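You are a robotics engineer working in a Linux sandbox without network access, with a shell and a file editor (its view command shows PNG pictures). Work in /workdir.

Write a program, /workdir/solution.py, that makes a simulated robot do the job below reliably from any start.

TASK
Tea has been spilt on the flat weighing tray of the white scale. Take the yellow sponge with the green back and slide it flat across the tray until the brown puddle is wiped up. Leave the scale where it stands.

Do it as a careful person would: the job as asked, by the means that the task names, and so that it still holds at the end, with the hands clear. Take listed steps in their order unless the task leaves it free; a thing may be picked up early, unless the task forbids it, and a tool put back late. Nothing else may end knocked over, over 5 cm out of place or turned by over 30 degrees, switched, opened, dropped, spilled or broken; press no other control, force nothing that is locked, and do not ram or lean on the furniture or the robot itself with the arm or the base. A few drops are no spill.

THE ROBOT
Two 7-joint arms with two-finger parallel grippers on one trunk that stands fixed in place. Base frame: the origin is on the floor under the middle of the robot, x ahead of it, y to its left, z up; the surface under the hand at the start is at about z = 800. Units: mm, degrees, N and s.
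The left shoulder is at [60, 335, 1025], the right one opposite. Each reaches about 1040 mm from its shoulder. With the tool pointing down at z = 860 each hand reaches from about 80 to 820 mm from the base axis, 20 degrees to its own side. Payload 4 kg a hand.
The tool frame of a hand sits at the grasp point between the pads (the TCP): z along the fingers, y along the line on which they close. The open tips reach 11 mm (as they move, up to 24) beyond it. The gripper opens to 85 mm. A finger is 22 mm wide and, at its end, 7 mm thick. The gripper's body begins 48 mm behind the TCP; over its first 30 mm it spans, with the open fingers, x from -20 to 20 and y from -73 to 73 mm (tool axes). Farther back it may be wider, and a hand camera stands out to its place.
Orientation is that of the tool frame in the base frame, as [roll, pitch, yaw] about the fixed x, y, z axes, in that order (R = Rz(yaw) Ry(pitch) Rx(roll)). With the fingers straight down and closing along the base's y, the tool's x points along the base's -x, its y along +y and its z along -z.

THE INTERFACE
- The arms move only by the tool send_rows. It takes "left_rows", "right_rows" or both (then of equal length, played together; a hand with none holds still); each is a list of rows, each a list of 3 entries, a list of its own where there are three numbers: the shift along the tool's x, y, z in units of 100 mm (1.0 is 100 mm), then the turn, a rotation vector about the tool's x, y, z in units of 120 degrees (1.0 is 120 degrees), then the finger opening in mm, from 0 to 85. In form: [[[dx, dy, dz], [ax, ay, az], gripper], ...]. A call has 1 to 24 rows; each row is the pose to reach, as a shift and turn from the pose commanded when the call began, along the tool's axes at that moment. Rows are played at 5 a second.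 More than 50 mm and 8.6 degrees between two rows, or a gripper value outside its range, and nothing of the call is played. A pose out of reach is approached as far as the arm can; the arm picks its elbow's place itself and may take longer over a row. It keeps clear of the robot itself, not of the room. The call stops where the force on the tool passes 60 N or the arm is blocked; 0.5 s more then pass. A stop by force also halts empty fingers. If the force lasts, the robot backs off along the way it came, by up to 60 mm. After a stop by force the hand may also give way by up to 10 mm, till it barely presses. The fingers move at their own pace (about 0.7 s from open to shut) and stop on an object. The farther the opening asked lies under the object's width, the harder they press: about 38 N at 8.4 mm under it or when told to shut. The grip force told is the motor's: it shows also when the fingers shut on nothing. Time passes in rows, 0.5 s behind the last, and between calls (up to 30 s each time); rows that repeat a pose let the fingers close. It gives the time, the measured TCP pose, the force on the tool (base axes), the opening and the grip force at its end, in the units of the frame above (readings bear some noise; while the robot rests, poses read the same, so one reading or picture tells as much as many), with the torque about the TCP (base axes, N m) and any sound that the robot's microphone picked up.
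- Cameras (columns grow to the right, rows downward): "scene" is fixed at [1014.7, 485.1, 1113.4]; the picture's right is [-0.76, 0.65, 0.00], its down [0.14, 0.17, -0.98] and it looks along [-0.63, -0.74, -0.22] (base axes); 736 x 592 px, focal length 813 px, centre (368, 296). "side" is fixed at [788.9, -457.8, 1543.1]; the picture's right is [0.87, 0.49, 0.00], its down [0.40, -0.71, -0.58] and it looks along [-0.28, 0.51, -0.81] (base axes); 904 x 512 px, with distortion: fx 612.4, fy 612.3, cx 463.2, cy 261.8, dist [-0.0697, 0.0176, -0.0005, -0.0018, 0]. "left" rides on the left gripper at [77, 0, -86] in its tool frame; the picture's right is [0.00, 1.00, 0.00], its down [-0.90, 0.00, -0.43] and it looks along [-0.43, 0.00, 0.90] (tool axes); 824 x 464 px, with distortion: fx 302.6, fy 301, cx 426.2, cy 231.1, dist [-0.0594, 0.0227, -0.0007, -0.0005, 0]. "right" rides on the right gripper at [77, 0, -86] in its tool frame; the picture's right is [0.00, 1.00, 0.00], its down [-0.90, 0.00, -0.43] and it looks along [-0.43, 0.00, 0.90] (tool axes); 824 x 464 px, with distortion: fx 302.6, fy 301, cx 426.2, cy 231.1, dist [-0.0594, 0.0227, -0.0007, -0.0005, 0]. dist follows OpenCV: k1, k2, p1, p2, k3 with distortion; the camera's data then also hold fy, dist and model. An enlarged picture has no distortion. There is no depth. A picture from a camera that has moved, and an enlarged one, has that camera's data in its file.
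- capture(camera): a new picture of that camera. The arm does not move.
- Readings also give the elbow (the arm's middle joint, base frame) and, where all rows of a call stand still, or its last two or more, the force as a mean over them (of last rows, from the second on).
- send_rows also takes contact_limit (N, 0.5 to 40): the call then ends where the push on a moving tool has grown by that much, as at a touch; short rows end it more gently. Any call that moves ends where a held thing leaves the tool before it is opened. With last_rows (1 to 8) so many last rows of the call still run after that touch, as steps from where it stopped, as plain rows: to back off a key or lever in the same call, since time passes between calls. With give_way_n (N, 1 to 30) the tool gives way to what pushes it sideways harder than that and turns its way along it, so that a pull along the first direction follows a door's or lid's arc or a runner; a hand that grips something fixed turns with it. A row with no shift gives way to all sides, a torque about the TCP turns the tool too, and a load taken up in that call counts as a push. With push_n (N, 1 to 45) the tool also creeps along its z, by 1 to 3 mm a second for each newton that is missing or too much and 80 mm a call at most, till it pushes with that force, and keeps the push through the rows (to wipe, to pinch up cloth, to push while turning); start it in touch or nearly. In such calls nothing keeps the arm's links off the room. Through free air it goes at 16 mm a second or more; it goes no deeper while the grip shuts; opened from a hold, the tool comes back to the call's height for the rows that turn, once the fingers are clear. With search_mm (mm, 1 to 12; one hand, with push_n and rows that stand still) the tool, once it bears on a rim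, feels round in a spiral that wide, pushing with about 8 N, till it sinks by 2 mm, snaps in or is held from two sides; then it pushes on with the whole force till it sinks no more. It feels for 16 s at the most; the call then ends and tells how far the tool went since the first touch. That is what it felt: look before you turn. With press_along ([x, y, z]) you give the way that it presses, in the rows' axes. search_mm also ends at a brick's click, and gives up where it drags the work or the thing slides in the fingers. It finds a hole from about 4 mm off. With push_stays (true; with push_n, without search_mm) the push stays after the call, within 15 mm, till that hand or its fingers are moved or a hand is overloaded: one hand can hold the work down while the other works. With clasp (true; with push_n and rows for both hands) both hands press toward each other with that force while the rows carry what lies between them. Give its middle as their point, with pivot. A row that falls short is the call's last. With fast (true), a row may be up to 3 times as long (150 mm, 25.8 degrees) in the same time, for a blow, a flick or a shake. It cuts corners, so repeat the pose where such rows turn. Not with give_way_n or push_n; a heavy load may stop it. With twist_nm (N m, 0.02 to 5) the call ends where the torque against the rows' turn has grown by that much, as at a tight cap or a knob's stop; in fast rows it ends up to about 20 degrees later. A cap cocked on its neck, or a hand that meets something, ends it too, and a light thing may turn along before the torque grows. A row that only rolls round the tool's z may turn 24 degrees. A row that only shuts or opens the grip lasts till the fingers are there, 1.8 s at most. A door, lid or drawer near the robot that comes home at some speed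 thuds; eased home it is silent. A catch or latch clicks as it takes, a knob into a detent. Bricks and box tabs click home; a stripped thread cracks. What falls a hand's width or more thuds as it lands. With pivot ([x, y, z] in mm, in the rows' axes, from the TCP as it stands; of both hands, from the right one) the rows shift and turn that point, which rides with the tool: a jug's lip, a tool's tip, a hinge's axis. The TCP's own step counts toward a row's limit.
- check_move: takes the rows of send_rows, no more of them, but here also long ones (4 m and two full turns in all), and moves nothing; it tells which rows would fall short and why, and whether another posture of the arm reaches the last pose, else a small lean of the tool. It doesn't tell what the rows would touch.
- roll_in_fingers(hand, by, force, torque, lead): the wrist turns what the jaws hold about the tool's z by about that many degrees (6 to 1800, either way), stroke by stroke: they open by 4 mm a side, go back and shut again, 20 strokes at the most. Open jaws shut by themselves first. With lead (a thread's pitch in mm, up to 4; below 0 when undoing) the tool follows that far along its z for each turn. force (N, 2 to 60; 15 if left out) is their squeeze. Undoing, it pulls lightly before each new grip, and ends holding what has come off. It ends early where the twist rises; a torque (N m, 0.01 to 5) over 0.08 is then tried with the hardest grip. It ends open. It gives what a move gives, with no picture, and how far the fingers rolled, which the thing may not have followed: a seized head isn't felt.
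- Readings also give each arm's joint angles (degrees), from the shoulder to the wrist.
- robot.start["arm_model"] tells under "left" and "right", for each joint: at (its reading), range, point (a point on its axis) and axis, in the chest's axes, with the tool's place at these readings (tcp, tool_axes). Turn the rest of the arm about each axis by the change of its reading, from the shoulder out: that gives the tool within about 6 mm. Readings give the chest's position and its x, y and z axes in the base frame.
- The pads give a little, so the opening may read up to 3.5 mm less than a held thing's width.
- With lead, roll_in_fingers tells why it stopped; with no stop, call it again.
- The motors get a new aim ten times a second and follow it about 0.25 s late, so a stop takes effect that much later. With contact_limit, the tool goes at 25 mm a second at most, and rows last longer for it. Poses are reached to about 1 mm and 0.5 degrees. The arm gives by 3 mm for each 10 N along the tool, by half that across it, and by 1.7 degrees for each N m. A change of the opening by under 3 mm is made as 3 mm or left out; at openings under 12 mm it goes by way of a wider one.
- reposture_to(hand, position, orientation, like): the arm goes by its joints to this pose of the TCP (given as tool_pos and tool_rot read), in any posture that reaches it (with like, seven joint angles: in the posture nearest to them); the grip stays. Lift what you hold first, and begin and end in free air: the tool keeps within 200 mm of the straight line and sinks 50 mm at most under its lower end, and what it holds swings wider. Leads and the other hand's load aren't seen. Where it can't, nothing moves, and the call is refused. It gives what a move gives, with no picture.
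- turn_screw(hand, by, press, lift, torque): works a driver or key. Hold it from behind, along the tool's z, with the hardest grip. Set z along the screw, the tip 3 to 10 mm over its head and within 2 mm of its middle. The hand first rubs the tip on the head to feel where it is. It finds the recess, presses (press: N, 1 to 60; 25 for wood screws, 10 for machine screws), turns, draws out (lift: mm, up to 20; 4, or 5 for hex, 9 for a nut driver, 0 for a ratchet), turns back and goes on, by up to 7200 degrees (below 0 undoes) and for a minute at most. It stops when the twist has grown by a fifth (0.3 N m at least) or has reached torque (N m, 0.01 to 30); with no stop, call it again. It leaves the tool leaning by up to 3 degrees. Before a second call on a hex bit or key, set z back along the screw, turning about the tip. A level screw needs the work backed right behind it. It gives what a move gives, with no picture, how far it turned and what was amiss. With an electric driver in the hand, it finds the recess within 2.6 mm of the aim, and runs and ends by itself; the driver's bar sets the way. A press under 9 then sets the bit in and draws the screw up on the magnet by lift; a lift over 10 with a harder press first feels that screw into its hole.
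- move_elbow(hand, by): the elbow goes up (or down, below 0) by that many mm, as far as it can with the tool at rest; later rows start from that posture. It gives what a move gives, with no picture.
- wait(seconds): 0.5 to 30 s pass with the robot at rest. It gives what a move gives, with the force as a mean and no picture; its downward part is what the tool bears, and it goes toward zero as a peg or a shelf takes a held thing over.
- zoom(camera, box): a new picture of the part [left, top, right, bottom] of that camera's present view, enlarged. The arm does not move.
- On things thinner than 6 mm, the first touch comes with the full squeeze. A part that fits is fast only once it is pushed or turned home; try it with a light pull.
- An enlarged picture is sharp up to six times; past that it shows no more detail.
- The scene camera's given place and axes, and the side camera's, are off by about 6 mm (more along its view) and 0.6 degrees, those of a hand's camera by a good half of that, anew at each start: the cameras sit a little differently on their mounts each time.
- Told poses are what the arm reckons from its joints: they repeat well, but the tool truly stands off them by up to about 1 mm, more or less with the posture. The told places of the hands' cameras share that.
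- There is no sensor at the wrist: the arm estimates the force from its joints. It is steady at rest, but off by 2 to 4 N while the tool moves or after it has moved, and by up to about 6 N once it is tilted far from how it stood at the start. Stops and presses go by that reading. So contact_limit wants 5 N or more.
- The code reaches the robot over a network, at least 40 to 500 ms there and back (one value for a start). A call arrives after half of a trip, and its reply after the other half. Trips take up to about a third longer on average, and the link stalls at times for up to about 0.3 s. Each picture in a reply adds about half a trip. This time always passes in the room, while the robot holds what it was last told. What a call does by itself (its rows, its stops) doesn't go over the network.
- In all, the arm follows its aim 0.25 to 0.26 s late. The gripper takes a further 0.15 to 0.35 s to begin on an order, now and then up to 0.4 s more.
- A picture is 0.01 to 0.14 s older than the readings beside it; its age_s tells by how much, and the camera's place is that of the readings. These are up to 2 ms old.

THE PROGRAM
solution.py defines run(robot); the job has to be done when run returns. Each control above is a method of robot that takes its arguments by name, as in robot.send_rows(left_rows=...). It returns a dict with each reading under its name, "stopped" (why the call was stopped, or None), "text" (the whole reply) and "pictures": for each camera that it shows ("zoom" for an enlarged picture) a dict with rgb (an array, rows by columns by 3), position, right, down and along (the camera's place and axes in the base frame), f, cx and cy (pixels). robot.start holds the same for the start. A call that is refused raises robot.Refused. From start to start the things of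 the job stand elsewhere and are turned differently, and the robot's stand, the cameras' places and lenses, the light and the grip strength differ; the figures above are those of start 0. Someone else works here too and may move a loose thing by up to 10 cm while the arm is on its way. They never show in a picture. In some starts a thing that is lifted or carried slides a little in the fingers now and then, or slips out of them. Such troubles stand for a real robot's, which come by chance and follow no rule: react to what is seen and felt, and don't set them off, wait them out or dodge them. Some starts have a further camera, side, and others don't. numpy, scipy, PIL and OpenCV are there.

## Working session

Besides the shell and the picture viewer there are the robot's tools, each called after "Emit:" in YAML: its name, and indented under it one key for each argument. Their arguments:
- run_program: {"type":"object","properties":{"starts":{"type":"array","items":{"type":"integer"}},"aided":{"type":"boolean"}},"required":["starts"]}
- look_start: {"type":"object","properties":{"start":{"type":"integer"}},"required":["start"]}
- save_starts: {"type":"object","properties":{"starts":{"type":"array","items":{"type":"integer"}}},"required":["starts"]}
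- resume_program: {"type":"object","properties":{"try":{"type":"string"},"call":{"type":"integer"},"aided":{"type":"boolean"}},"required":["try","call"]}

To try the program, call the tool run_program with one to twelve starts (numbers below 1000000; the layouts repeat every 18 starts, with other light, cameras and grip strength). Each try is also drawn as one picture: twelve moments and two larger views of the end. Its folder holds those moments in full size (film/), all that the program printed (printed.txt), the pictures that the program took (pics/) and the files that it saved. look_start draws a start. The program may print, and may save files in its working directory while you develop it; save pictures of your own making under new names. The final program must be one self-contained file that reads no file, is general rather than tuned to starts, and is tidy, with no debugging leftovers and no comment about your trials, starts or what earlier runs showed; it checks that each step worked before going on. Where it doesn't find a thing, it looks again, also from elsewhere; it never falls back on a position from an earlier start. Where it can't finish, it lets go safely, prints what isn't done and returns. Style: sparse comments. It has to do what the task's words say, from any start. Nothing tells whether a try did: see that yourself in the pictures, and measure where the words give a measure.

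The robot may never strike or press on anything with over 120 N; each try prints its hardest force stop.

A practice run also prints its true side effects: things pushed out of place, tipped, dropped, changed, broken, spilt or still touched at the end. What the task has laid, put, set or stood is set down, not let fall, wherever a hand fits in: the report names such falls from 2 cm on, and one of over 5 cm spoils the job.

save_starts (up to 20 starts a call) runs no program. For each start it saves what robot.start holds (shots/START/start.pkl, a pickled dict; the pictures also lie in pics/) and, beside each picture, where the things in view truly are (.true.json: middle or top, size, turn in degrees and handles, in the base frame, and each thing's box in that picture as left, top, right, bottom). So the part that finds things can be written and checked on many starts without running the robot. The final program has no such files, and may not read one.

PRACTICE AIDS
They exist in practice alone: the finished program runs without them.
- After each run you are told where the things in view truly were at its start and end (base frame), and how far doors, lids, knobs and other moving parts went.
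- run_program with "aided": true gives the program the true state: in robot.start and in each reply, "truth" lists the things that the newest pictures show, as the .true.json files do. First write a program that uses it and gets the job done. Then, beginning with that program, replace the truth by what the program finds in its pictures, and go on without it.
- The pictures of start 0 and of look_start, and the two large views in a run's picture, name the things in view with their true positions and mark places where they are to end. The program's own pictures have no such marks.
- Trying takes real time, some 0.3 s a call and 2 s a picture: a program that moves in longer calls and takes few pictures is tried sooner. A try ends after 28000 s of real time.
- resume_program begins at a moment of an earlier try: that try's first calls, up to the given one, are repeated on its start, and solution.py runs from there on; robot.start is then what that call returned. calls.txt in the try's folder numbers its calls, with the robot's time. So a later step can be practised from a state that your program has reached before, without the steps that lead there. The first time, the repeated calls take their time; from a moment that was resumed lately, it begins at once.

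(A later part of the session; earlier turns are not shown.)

```bash
cd /workdir && cat solution.py
```

```text
"""Wipe the tea off the scale's tray with the sponge, then put the sponge back.

The tray lies beyond the reach of an upright hand, so the sponge is gripped with
the hand leaning along the sponge's length and the hand camera on top.
"""
from dataclasses import dataclass, field
from typing import NamedTuple

import cv2
import numpy as np
from scipy.ndimage import binary_fill_holes
from scipy.spatial.transform import Rotation

TABLE_Z = 800.0
SPONGE_LENGTH, SPONGE_WIDTH, SPONGE_HEIGHT = 92.5, 63.0, 32.0
TRAY_LENGTH, TRAY_WIDTH = 220.0, 170.0
TRAY_Z = TABLE_Z + 18.0

SIDE = {"left": 1, "right": -1}
SHOULDER = np.array([60.0, 335.0, 1025.0])
WRIST_TO_TCP = 310.0
READY_JOINTS = [-25, 22, -30, 80, 10, 85, -5]
OPEN, PINCH = 80.0, 45.0

CARRY_HEIGHT = 35.0
WIPE_SKEW = 18.0
WIPE_FORCE = 5.0
MAX_ROUNDS = 12


class Retry(Exception):
    """A step did not work; let go, look again and start it anew."""


class GiveUp(Exception):
    """The job cannot be finished."""


# ---------------------------------------------------------------- geometry

def unit(heading):
    return np.array([np.cos(np.radians(heading)), np.sin(np.radians(heading))])


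def wrap(angle, period=360.0):
    return (angle + period / 2) % period - period / 2


class Pose(NamedTuple):
    """TCP position; the fingers lean from straight down toward the heading."""
    x: float
    y: float
    z: float
    heading: float
    lean: float

    @property
    def position(self):
        return np.array(self[:3])

    @property
    def axes(self):
        turn = Rotation.from_euler("ZYX", [self.heading, -self.lean, 180], degrees=True)
        return turn.as_matrix()

    def shifted(self, ahead=0.0, up=0.0):
        dx, dy = ahead * unit(self.heading)
        return self._replace(x=self.x + dx, y=self.y + dy, z=self.z + up)


@dataclass
class Rect:
    """A level rectangle; its angle is that of the long side."""
    centre: np.ndarray
    angle: float
    length: float
    width: float
    z: float

    @property
    def axes(self):
        return np.array([unit(self.angle), unit(self.angle + 90)])

    def to_local(self, points):
        return (np.asarray(points) - self.centre) @ self.axes.T

    def to_base(self, points):
        return self.centre + np.asarray(points) @ self.axes

    def covers(self, point, margin=0.0):
        half = np.array([self.length, self.width]) / 2
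        return bool(np.all(np.abs(self.to_local(point)) < half + margin))

    def matches(self, other, distance, turn):
        return (np.linalg.norm(self.centre - other.centre) < distance
                and abs(wrap(self.angle - other.angle, 180)) < turn)


@dataclass
class Tray(Rect):
    """The scale's top, with points of its tea and buttons in its own axes."""
    tea: list = field(default_factory=list)
    buttons: list = field(default_factory=list)


def holding_pose(centre, heading, lean, floor):
    """Where the hand is when it holds the sponge flat on a floor at that height."""
    sin, cos = np.sin(np.radians(lean)), np.cos(np.radians(lean))
    lowest_finger_corner = 20 * cos + 11 * sin
    return Pose(*centre, floor + 6 + lowest_finger_corner, heading, lean).shifted(ahead=-7 * sin)


# ------------------------------------------------------------------ vision

def on_plane(picture, pixels, z):
    f, fy = picture["f"], picture.get("fy", picture["f"])
    matrix = np.array([[f, 0, picture["cx"]], [0, fy, picture["cy"]], [0, 0, 1]], float)
    distortion = np.array(picture.get("dist", np.zeros(5)), float)
    pixels = np.asarray(pixels, float).reshape(-1, 1, 2)
    flat = cv2.undistortPoints(pixels, matrix, distortion).reshape(-1, 2)
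    rays = flat @ np.array([picture["right"], picture["down"]]) + picture["along"]
    origin = np.asarray(picture["position"])
    reach = (z - origin[2]) / np.minimum(rays[:, 2], -0.02)
    return (origin[:2] + rays[:, :2] * reach[:, None]).astype(np.float32)


def colours(picture):
    """Brightness, warmth and greenness, each relative to the picture's light parts."""
    rgb = cv2.GaussianBlur(picture["rgb"].astype(np.float32), (0, 0), 0.9) + 4
    red, green, blue = np.log(rgb).transpose(2, 0, 1)
    light = green >= np.percentile(green, 60)
    warmth, greenness = red - blue, green - red
    return (np.exp(green - np.median(green[light])),
            warmth - np.median(warmth[light]),
            greenness - np.median(greenness[light]))


def outlines(mask, min_pixels, min_width=3):
    disc = cv2.getStructuringElement(cv2.MORPH_ELLIPSE, (min_width, min_width))
    mask = cv2.morphologyEx(mask.astype(np.uint8), cv2.MORPH_OPEN, disc)
    found, _ = cv2.findContours(mask, cv2.RETR_EXTERNAL, cv2.CHAIN_APPROX_NONE)
    return [c for c in found if cv2.contourArea(c) >= min_pixels]


def filled(outline, shape):
    return cv2.fillPoly(np.zeros(shape, np.uint8), [outline], 1)


def fit_rect(picture, outline, z):
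    """The rectangle round an outline at height z, and the share of it that its hull fills."""
    hull = cv2.convexHull(on_plane(picture, outline, z))
    centre, (length, width), angle = cv2.minAreaRect(hull)
    if width > length:
        length, width, angle = width, length, angle + 90
    rect = Rect(np.array(centre), wrap(angle, 180), length, width, z)
    return rect, cv2.contourArea(hull) / max(length * width, 1.0)


def green_outlines(picture):
    brightness, warmth, greenness = colours(picture)
    return outlines((greenness > 0.22) & (greenness + warmth > -0.2) & (brightness > 0.07), 120)


def see_sponge(picture, floor=TABLE_Z, tolerance=0.3):
    """The sponge's green back, if it lies on a floor at about that height."""
    best, best_error = None, tolerance
    for outline in green_outlines(picture):
        rect, fill = fit_rect(picture, outline, floor + SPONGE_HEIGHT)
        error = max(abs(rect.length / SPONGE_LENGTH - 1), abs(rect.width / SPONGE_WIDTH - 1))
        if fill > 1.1 - tolerance and error < best_error:
            best, best_error = rect, error
    return best


def still_there(picture, sponge):
    """Seen from very close, a tilted sponge looks misshapen, so only its centre counts."""
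    now = see_sponge(picture, sponge.z - SPONGE_HEIGHT, tolerance=0.5)
    return now is not None and np.linalg.norm(now.centre - sponge.centre) < 15


def height_by_size(picture, sponge):
    """The height of the floor under the sponge, from how large it appears."""
    scale = (sponge.length / SPONGE_LENGTH + sponge.width / SPONGE_WIDTH) / 2
    camera_z = picture["position"][2]
    return camera_z - (camera_z - sponge.z) / scale - SPONGE_HEIGHT


def held_sponge_mask(picture):
    """The green patch that lies between the fingers."""
    shape = picture["rgb"].shape[:2]
    between_fingers = (float(picture["cx"]), float(picture["cy"]) + 50)
    for outline in green_outlines(picture):
        if cv2.pointPolygonTest(outline, between_fingers, True) > -15:
            return filled(outline, shape)
    return np.zeros(shape, np.uint8)


def see_tray(picture, tolerance=0.12):
    brightness, warmth, greenness = colours(picture)
    best, best_error = None, tolerance
    lit = (brightness > 0.55) & (greenness < 0.3)
    for limit in np.arange(np.percentile(warmth[lit], 1), 0.25, 0.03):
        for outline in outlines(binary_fill_holes(lit & (warmth < limit)), 2000, min_width=19):
            rect, fill = fit_rect(picture, outline, TRAY_Z)
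            error = max(abs(rect.length / TRAY_LENGTH - 1), abs(rect.width / TRAY_WIDTH - 1))
            error += max(0.0, 0.98 - fill)
            if error < best_error:
                best, best_error = (rect, outline), error
    if best is None:
        return None

    rect, outline = best
    tray = Tray(**vars(rect))
    inside = cv2.erode(filled(cv2.convexHull(outline), lit.shape), np.ones((7, 7), np.uint8)) > 0
    if held_sponge_mask(picture).any():
        inside &= cv2.dilate(held_sponge_mask(picture), np.ones((41, 41), np.uint8)) == 0
    if not inside.any():
        return None
    white = np.median(brightness[inside])
    brown = warmth > np.median(warmth[inside]) + 0.1
    for patch in outlines(inside & brown & (brightness > 0.35 * white), 4):
        tray.tea.extend(tray.to_local(point) for point in on_plane(picture, patch, TRAY_Z)
                        if tray.covers(point, margin=-12))
    for patch in outlines(inside & (brightness < 0.68 * white), 30):
        spot, _ = fit_rect(picture, patch, TRAY_Z)
        if 15 < spot.width and spot.length < min(30, 1.3 * spot.width):
            tray.buttons.append(tray.to_local(spot.centre))
    return tray


# ------------------------------------------------------------------ motion

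class Arm:
    def __init__(self, robot, hand):
        self.robot, self.hand, self.side = robot, hand, SIDE[hand]
        self.shoulder = SHOULDER * [1, self.side, 1]
        self.reply = robot.start
        self.opening = OPEN
        self.grip = None
        self.adopt_measured_pose()

    def reading(self, name):
        return np.array(self.reply[f"{self.hand}_{name}"], float)

    def measured_axes(self):
        return Rotation.from_euler("xyz", self.reading("tool_rot"), degrees=True).as_matrix()

    def adopt_measured_pose(self):
        _, pitch, yaw = self.reading("tool_rot")
        self.pose = Pose(*self.reading("tool_pos"), yaw, -pitch)
        self.axes = self.measured_axes()

    def off_course(self, distance, angle):
        turn = Rotation.from_matrix(self.axes.T @ self.measured_axes()).magnitude()
        return (np.linalg.norm(self.reading("tool_pos") - self.pose.position) > distance
                or np.degrees(turn) > angle)

    def bearing(self, point):
        dx, dy = point - self.shoulder[:2]
        return np.degrees(np.arctan2(dy, dx))

    def look(self):
        return self.robot.capture(camera=self.hand)["pictures"][self.hand]

    def rows(self, poses):
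        rows = []
        for pose in poses:
            shift = self.axes.T @ (pose.position - self.pose.position)
            turn = Rotation.from_matrix(self.axes.T @ pose.axes).as_rotvec(degrees=True)
            rows.append([(shift / 100).tolist(), (turn / 120).tolist(), self.opening])
        return {f"{self.hand}_rows": rows}

    def can_reach(self, poses):
        return "fall short" not in self.robot.check_move(**self.rows(poses))["text"]

    def play(self, poses, **limits):
        """Plays one call; returns whether it ran to its end."""
        self.reply = self.robot.send_rows(**self.rows(poses), **limits)
        self.pose, self.axes = poses[-1], poses[-1].axes
        arrived = not self.reply["stopped"] and not self.off_course(18, 4)
        if not arrived:
            self.adopt_measured_pose()
        if self.grip and self.reading("grip_force") < 1.5:
            self.grip = None
            raise Retry("the sponge slipped out of the fingers")
        return arrived

    def try_move(self, goal, speed=200.0, **limits):
        start, change = np.array(self.pose), np.subtract(goal, self.pose)
        turn_step = min(7.5, speed / 20)
        count = 1 + int(max(np.linalg.norm(change[:3]) / (speed / 5),
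                            np.linalg.norm(change[3:]) / turn_step))
        poses = [Pose(*(start + change * k / count)) for k in range(1, count + 1)]
        return all(self.play(poses[k:k + 24], **limits) for k in range(0, count, 24))

    def move(self, goal, speed=200.0, **limits):
        if not self.try_move(goal, speed, **limits):
            raise Retry(f"the {self.hand} hand did not arrive ({self.reply['stopped']})")

    def rise_to(self, z):
        if self.pose.z < z - 1:
            self.move(self.pose._replace(z=z), speed=120)

    def withdraw(self, z):
        """Lifts the empty hand toward that height, as far as the arm's reach allows."""
        if self.pose.z < z - 1:
            self.try_move(self.pose._replace(x=min(self.pose.x, 680), z=z), speed=120)
            if self.reply["stopped"] or self.pose.z < 940:
                raise Retry(f"the {self.hand} hand could not be lifted")

    def travel(self, goal):
        """Moves the empty hand high over the bench."""
        self.withdraw(1000)
        if self.wound_up():
            self.unwind()
        if not np.allclose(self.pose, goal, atol=4):
            self.move(goal)
            if self.off_course(2.5, 0.8):
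                self.adopt_measured_pose()

    def set_fingers(self, opening):
        self.opening = opening
        self.play([self.pose] * 5)

    def upward_force(self):
        self.reply = self.robot.wait(seconds=0.5)
        return self.reading("contact_force")[2]

    def wound_up(self):
        joints = self.reading("joint angles")
        return joints[1] < 0 or joints[5] < -10 or np.abs(joints[::2]).max() > 165

    def unwind(self):
        """Goes, high above the bench, to a posture with every joint far from its ends."""
        x, y, z = 500, 400 * self.side, 1150
        ready = dict(hand=self.hand, position=[x, y, z], orientation=[180, 0, 0], like=READY_JOINTS)
        self.withdraw(z)
        try:
            self.reply = self.robot.reposture_to(**ready)
        except self.robot.Refused:
            self.try_move(self.pose._replace(x=x, y=y, z=z + 50))
            self.reply = self.robot.reposture_to(**ready)
        self.adopt_measured_pose()

    def park(self):
        self.travel(Pose(500, 400 * self.side, 1080, 0, 0))


# --------------------------------------------------------------------- job

class Job:
    def __init__(self, robot):
        self.robot = robot
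        self.arms = {hand: Arm(robot, hand) for hand in SIDE}
        self.tray = None
        self.spill = None
        self.home = None
        self.wiped = False
        self.clean = False
        self.seat = None

    def run(self):
        for arm in self.arms.values():
            arm.unwind()
        trouble = "it took too many rounds"
        for _ in range(MAX_ROUNDS):
            try:
                if self.next_step():
                    self.park()
                    return
            except (Retry, self.robot.Refused) as error:
                trouble = str(error)
                print(f"Trying again: {trouble}.")
                self.let_go()
        raise GiveUp(trouble)

    def next_step(self):
        """Looks at the bench and does what is due; returns True once nothing is."""
        self.survey()
        sponge = self.find_sponge()
        if self.clean:
            if sponge.matches(self.home, 30, 15):
                return True
            if self.relocate(sponge, self.home.centre, self.home.angle):
                return False
        elif plan := self.plan_wiping_grip(sponge):
            arm, grip = plan
            self.pick(arm, grip, sponge)
            self.wipe(arm)
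            self.put_down(arm, arm.grip)
            return False

        # From where it lies no hand can do the next step, so it goes before the scale first.
        nearer = self.arms["left" if self.tray.centre[1] > 0 else "right"]
        if not self.relocate(sponge, self.staging_point(), self.wipe_heading(nearer)):
            raise Retry("no hand can move the sponge from where it lies")
        return False

    def park(self, but=None):
        for arm in self.arms.values():
            if arm is not but:
                arm.park()

    def look_from(self, hand, pose):
        arm = self.arms[hand]
        self.park(but=arm)
        arm.travel(pose)
        return arm.look()

    # -- finding things

    def survey(self):
        views = [("right", Pose(560, 0, 1030, 0, 42)), ("right", Pose(560, -170, 1050, 25, 48)),
                 ("left", Pose(520, 90, 1060, -12, 50)), ("right", Pose(640, -60, 1080, 10, 40))]
        for hand, pose in views:
            tray = see_tray(self.look_from(hand, pose))
            if tray and (tray.tea or self.tray and tray.matches(self.tray, 150, 45)):
                self.tray, self.spill = tray, self.spill or tray.tea
                self.clean = self.wiped and not tray.tea
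                return
        raise GiveUp("no scale with tea on it was found")

    def find_sponge(self):
        for arm in sorted(self.arms.values(), key=lambda arm: arm.pose.z):
            sponge = see_sponge(arm.look())
            if sponge:
                return sponge
        for y, lean in ((-150, 0), (150, 0), (-330, 0), (330, 0), (-200, 35), (150, 35)):
            hand = "left" if y > 0 else "right"
            sponge = see_sponge(self.look_from(hand, Pose(510, y, 1070, 0, lean)))
            if sponge:
                return sponge
        raise GiveUp("the sponge was not found")

    # -- planning

    def staging_point(self):
        return self.tray.to_base([-self.tray.length / 2 - 105, 0])

    def floor_under(self, point):
        return TRAY_Z if self.tray.covers(point, margin=10) else TABLE_Z

    def grips(self, sponge, lean):
        """The comfortable ways to take the sponge with this lean, easiest first."""
        options = []
        floor = self.floor_under(sponge.centre)
        for arm in self.arms.values():
            bearing = arm.bearing(sponge.centre)
            twist = wrap(sponge.angle - bearing, 180)
            grip = holding_pose(sponge.centre, bearing + twist, lean, floor)
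            wrist = grip.position - WRIST_TO_TCP * grip.axes[:, 2]
            stretch = np.linalg.norm(wrist - arm.shoulder)
            in_open_space = wrist[0] > 230 and abs(wrist[1]) < 380 and abs(grip.heading) < 95
            if lean == 0 and stretch < 715:
                options.append((abs(stretch - 450), arm, grip))
            elif lean > 0 and 320 < stretch < 715 and abs(twist) < 70 and in_open_space:
                options.append((abs(twist), arm, grip))
        return [option[1:] for option in sorted(options, key=lambda option: option[0])]

    def plan_wiping_grip(self, sponge):
        # A leaning hand lies low, so it has to stay on the free bench before the scale.
        depth = self.tray.to_local(sponge.centre)[0]
        across = abs(np.sin(np.radians(sponge.angle - self.tray.angle)))
        if depth + max(45, 70 * across) > -self.tray.length / 2 - 12:
            return None
        for lean in (40, 46):
            for arm, grip in self.grips(sponge, lean):
                self.park(but=arm)
                heading = self.wipe_heading(arm)
                beyond = [self.tray.to_base(point + [20, 0]) for point in self.wipe_path()[-2:]]
                route = [holding_pose(point, heading, lean, TRAY_Z)
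                         for point in [self.staging_point(), *beyond]]
                if arm.can_reach([grip.shifted(up=150), grip, *route]):
                    return arm, grip
        return None

    def wipe_heading(self, arm):
        return self.tray.angle - arm.side * WIPE_SKEW

    def wipe_path(self):
        """A zigzag of the sponge's centre from side to side of the tray, clear of the buttons."""
        tea = np.array(self.spill + self.tray.tea)
        edge = self.tray.width / 2 - SPONGE_WIDTH / 2
        low, high = -self.tray.length / 2 + 45, self.tray.length / 2 - 45
        side = -1 if sum(across for _, across in self.tray.buttons) > 0 else 1
        for along, _ in self.tray.buttons:
            if along < 0:
                low = max(low, along + 72)
            else:
                high = min(high, along - 72)
        middle = (tea[:, 0].min() + tea[:, 0].max()) / 2
        spread = max(10.0, np.ptp(tea[:, 0]) / 2 - 22)
        lanes = np.linspace(middle - spread, middle + spread, 2 + int(spread / 10))
        lanes = np.clip(lanes, low, high)
        path = [(max(lanes[0] - 30, -self.tray.length / 2 + 55), side * edge)]
        for lane in lanes:
            path += [(lane, side * edge), (lane, -side * edge)]
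            side = -side

    # -- handling the sponge

    def aim(self, arm, grip, expected):
        """Measures the sponge from close above; returns it with the grip that suits it."""
        picture = arm.look()
        sponge, floor = see_sponge(picture, self.floor_under(expected.centre)), TABLE_Z
        if sponge and self.tray.covers(sponge.centre, margin=SPONGE_LENGTH / 2):
            lowest = self.floor_under(sponge.centre)
            floor = np.clip(height_by_size(picture, sponge), lowest, TRAY_Z + 2)
            sponge = see_sponge(picture, floor)
        if sponge is None or not sponge.matches(expected, 40, 20):
            raise Retry("the sponge is no longer where it was")
        heading = grip.heading + wrap(sponge.angle - grip.heading, 180)
        return sponge, holding_pose(sponge.centre, heading, grip.lean, floor)

    def pick(self, arm, grip, sponge):
        self.park(but=arm)
        arm.travel(grip.shifted(ahead=-20, up=170))
        for height in (100, 55):
            arm.move(grip.shifted(ahead=-20, up=height), speed=120)
            sponge, grip = self.aim(arm, grip, sponge)
        arm.move(grip.shifted(up=38), speed=100)
        arm.move(grip, speed=50, contact_limit=7)
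        if not still_there(arm.look(), sponge):
            raise Retry("the sponge is not between the fingers")
        arm.set_fingers(PINCH)
        picture = arm.look()
        if arm.reading("grip_force") < 2 or not still_there(picture, sponge):
            raise Retry("the fingers did not close on the sponge's middle")
        arm.grip, self.seat = grip, held_sponge_mask(picture)
        self.home = self.home or sponge
        arm.move(grip._replace(z=max(grip.z + 15, self.carry_z(grip.lean))), speed=60)
        self.check_seat(arm.look())

    def carry_z(self, lean):
        return holding_pose((0, 0), 0, lean, TABLE_Z + CARRY_HEIGHT).z

    def check_seat(self, picture):
        now = held_sponge_mask(picture)
        overlap = (now & self.seat).sum() / (now | self.seat).sum()
        if overlap < 0.7:
            raise Retry("the sponge has shifted in the fingers")

    def carry(self, arm, goal):
        """Carries the sponge low to a point above the goal, turning only over free bench."""
        z = max(arm.pose.z, self.carry_z(goal.lean))
        limit = self.tray.to_local(self.staging_point())[0]

        def drawn_back(pose):
            along, across = self.tray.to_local(pose[:2])
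            x, y = self.tray.to_base([min(along, limit), across])
            return pose._replace(x=x, y=y, z=z)

        arm.rise_to(z)
        for pose in (drawn_back(arm.pose), drawn_back(goal), goal._replace(z=z)):
            if np.abs(np.subtract(pose, arm.pose)).max() > 0.5:
                arm.move(pose, speed=100)

    def put_down(self, arm, goal):
        self.carry(arm, goal)
        arm.try_move(goal, speed=40, contact_limit=7)
        self.release(arm)

    def release(self, arm):
        arm.grip = None
        arm.set_fingers(OPEN)
        arm.rise_to(arm.pose.z + 60)

    def relocate(self, sponge, centre, angle):
        """Lays the sponge down there; returns False if no hand reaches both places."""
        for lean in (0, 20, 40, 50):
            for arm, grip in self.grips(sponge, lean):
                heading = arm.bearing(centre) + wrap(angle - arm.bearing(centre), 180)
                goal = holding_pose(centre, heading, lean, TABLE_Z)
                self.park(but=arm)
                if arm.can_reach([grip.shifted(up=150), grip, goal, goal.shifted(up=150)]):
                    self.pick(arm, grip, sponge)
                    self.put_down(arm, goal)
                    return True
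        return False

    def let_go(self):
        """Sets a held sponge down before the scale and leaves both hands open and raised."""
        for arm in self.arms.values():
            if arm.grip:
                heading = self.wipe_heading(arm) if arm.grip.lean else arm.pose.heading
                spot = holding_pose(self.staging_point(), heading, arm.grip.lean, TABLE_Z)
                try:
                    self.put_down(arm, spot)
                except Retry as error:
                    print(f"While setting the sponge down: {error}.")
            if arm.opening != OPEN:
                self.release(arm)

    # -- wiping

    def wipe(self, arm):
        heading, lean = self.wipe_heading(arm), arm.grip.lean
        path = [holding_pose(self.tray.to_base(point), heading, lean, TRAY_Z)
                for point in self.wipe_path()]
        before_scale = holding_pose(self.tray.to_base([-self.tray.length / 2 - 48, 0]),
                                    self.tray.angle, lean, TABLE_Z + CARRY_HEIGHT)
        self.carry(arm, before_scale)
        self.tea_in_sight(arm)
        for _ in range(2):
            arm.move(path[0]._replace(z=before_scale.z), speed=80)
            self.press(arm, path[0])
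            for pose in path[1:] + path[-2:0:-1]:
                arm.move(pose._replace(z=arm.pose.z), speed=45)
            self.wiped = True
            arm.rise_to(before_scale.z)
            arm.move(before_scale, speed=80)
            if not self.tea_in_sight(arm):
                return

    def tea_in_sight(self, arm):
        """Tips the hand up to look over the sponge; also checks the scale's place and the grip."""
        level = arm.pose
        for up in (6, 35):
            arm.move(level._replace(lean=51).shifted(up=up), speed=80)
            picture = arm.look()
            tray = see_tray(picture, tolerance=0.22)
            in_place = tray and tray.matches(self.tray, 25, 8)
            if in_place:
                break
        arm.move(level, speed=80)
        self.check_seat(picture)
        if not in_place:
            raise Retry("the scale is not seen where it was")
        return bool(tray.tea)

    def press(self, arm, touch):
        """Lowers the sponge in small steps until it bears on the tray."""
        arm.move(touch.shifted(up=12), speed=40)
        free = arm.upward_force()
        for depth in range(-6, 11, 2):
            arm.move(touch.shifted(up=-depth), speed=25)
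            push = arm.upward_force() - free
            give = arm.reading("tool_pos")[2] - arm.pose.z
            if push > WIPE_FORCE and give > 3:
                return
        if push < 2 and give < 2:
            raise Retry("the sponge does not bear on the tray")


def run(robot):
    job = Job(robot)
    try:
        job.run()
        print("The tea is wiped up and the sponge is back in its place.")
    except (GiveUp, Retry, robot.Refused) as error:
        left_undone = "the sponge is not put back" if job.clean else "the tea is not wiped up"
        print(f"Not done: {left_undone} ({error}).")
        try:
            job.let_go()
            job.park()
        except (Retry, robot.Refused) as error:
            print(f"The hands could not be cleared ({error}).")
```

View /workdir/viz/end_012.png

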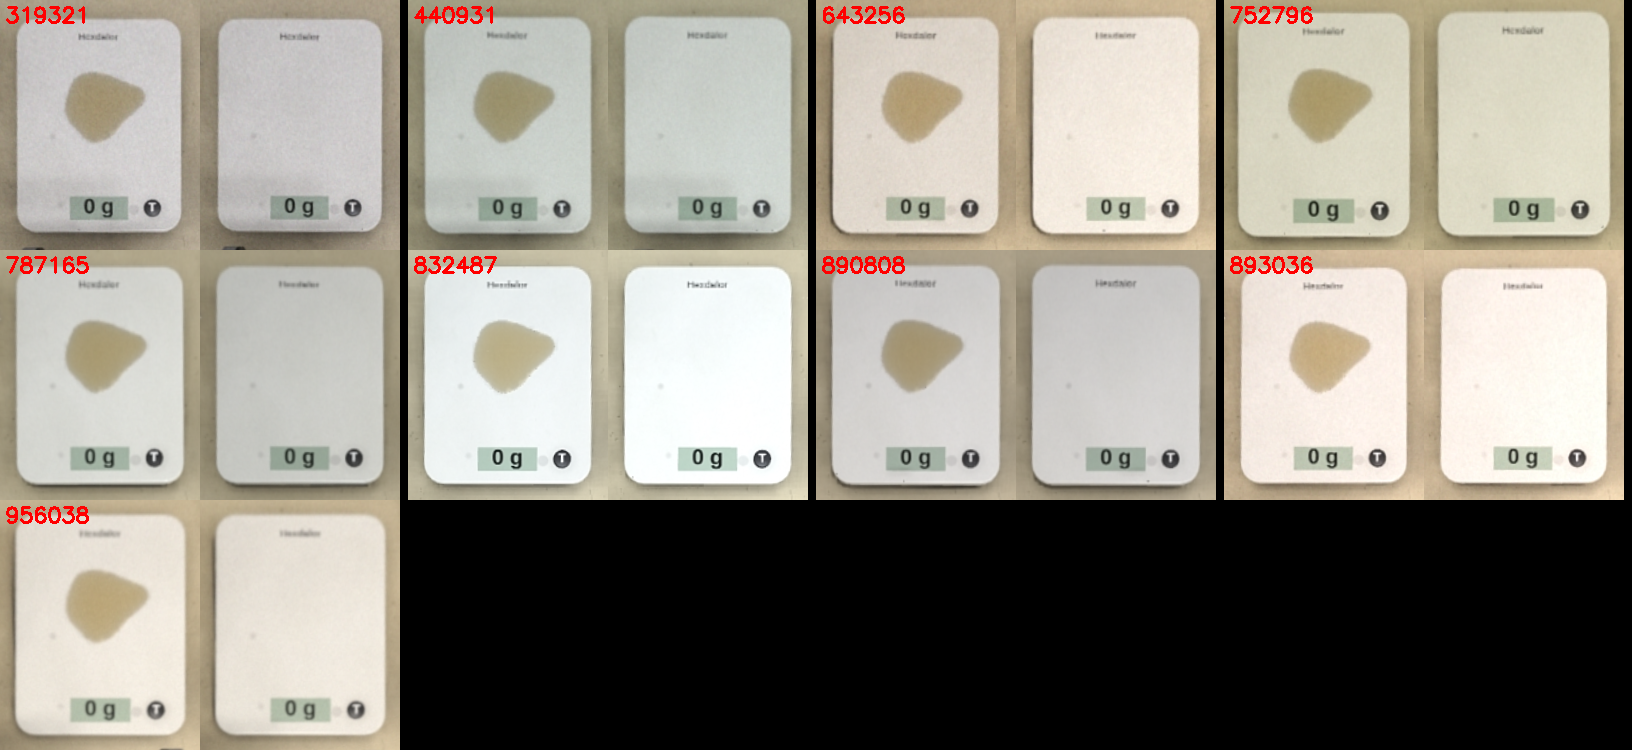

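View /workdir/viz/end_013.png

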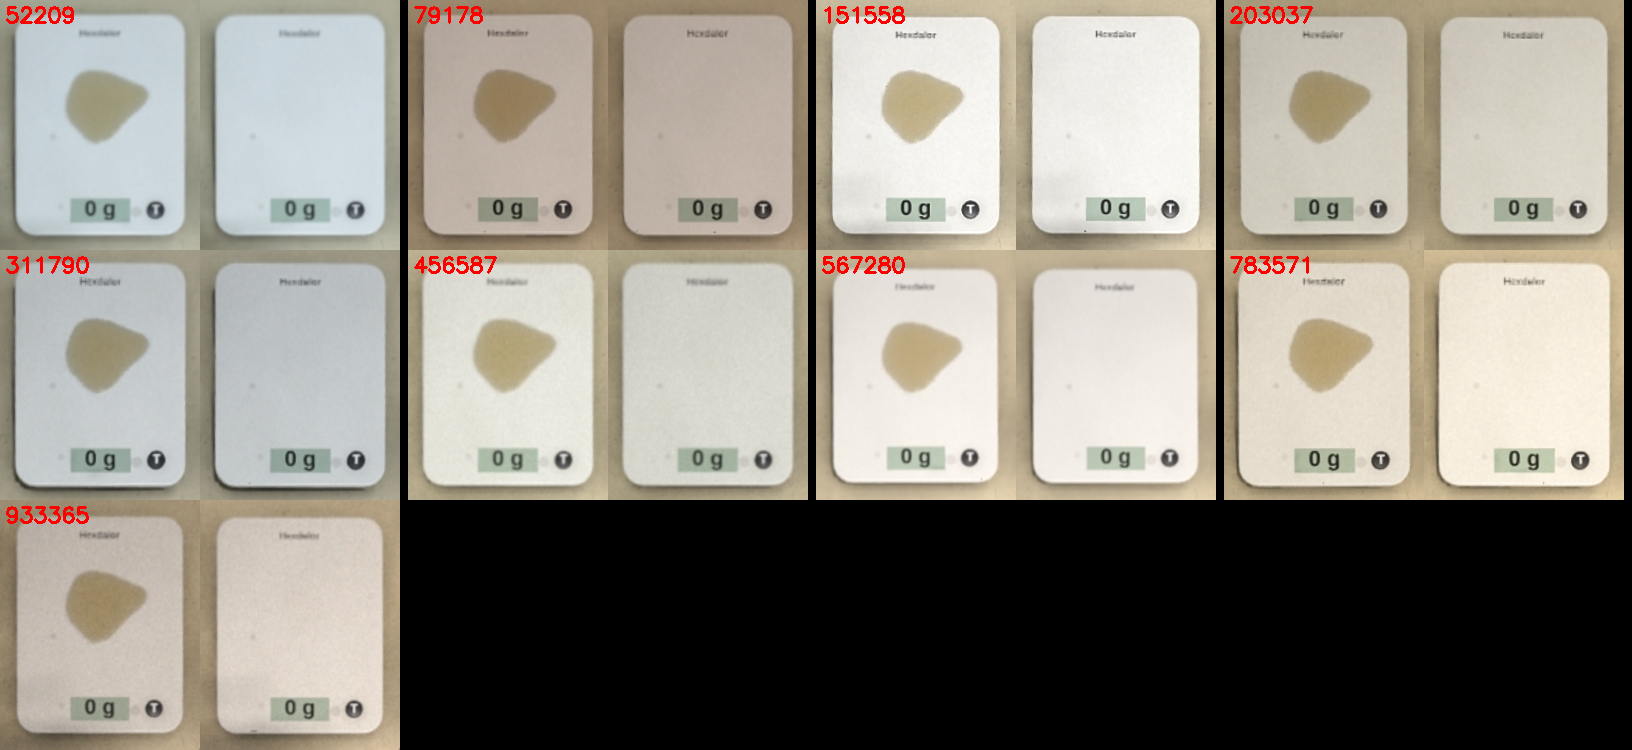

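View /workdir/runs/013_start456587/film.png

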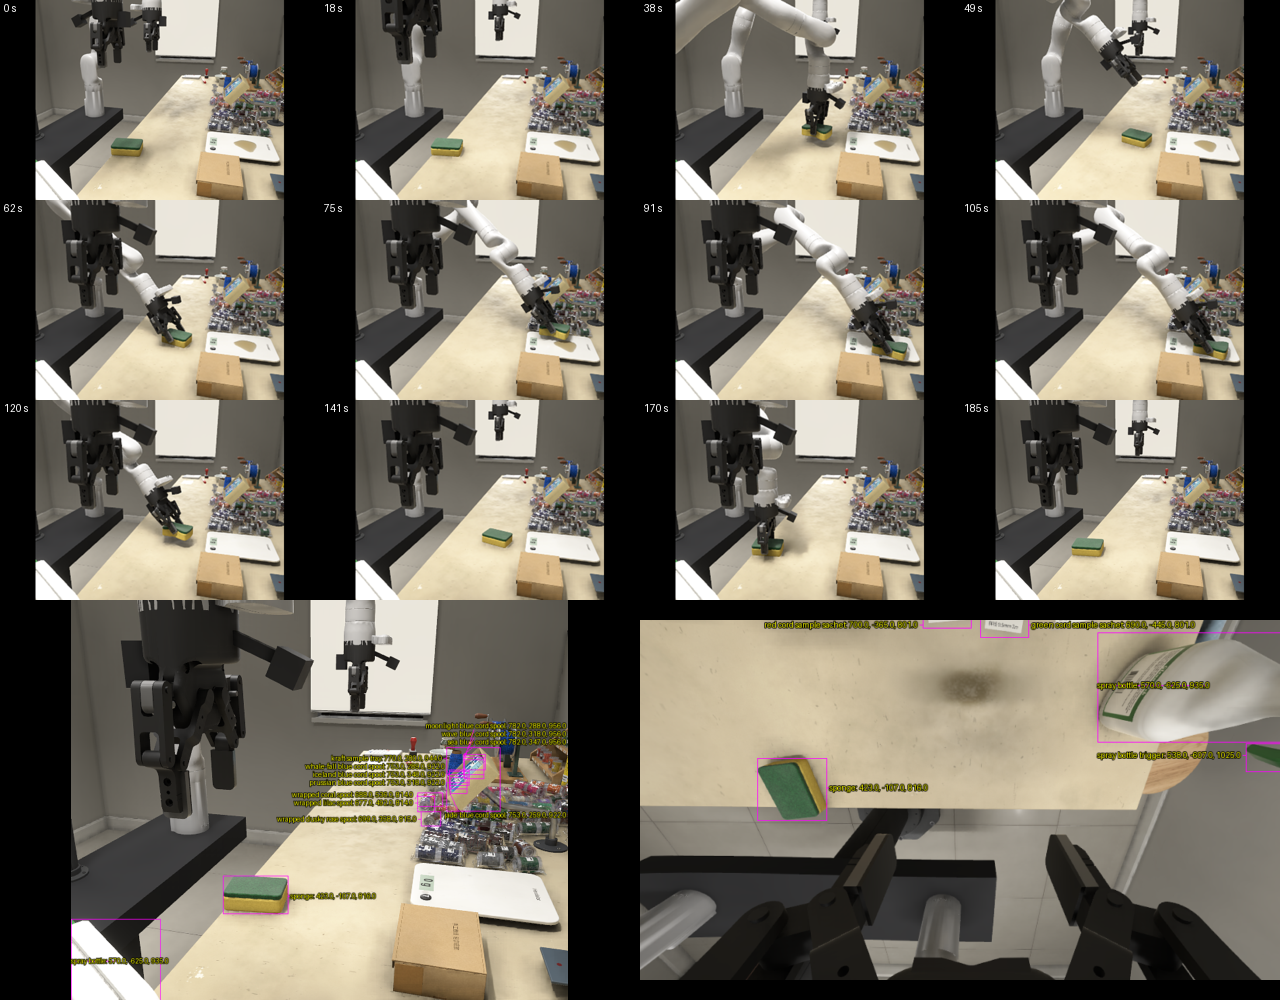

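```bash
cd /workdir && md5sum solution.py runs/012_*/solution.py runs/013_*/solution.py | awk '{print $1}' | sort | uniq -c; grep -nE "open\(|import os|pickle|json|imwrite|\.save|truth" solution.py || echo "no file access or truth use"
```

```text
     19 35a710bc24aa82bd638a083f3d648d1e
no file access or truth use
```

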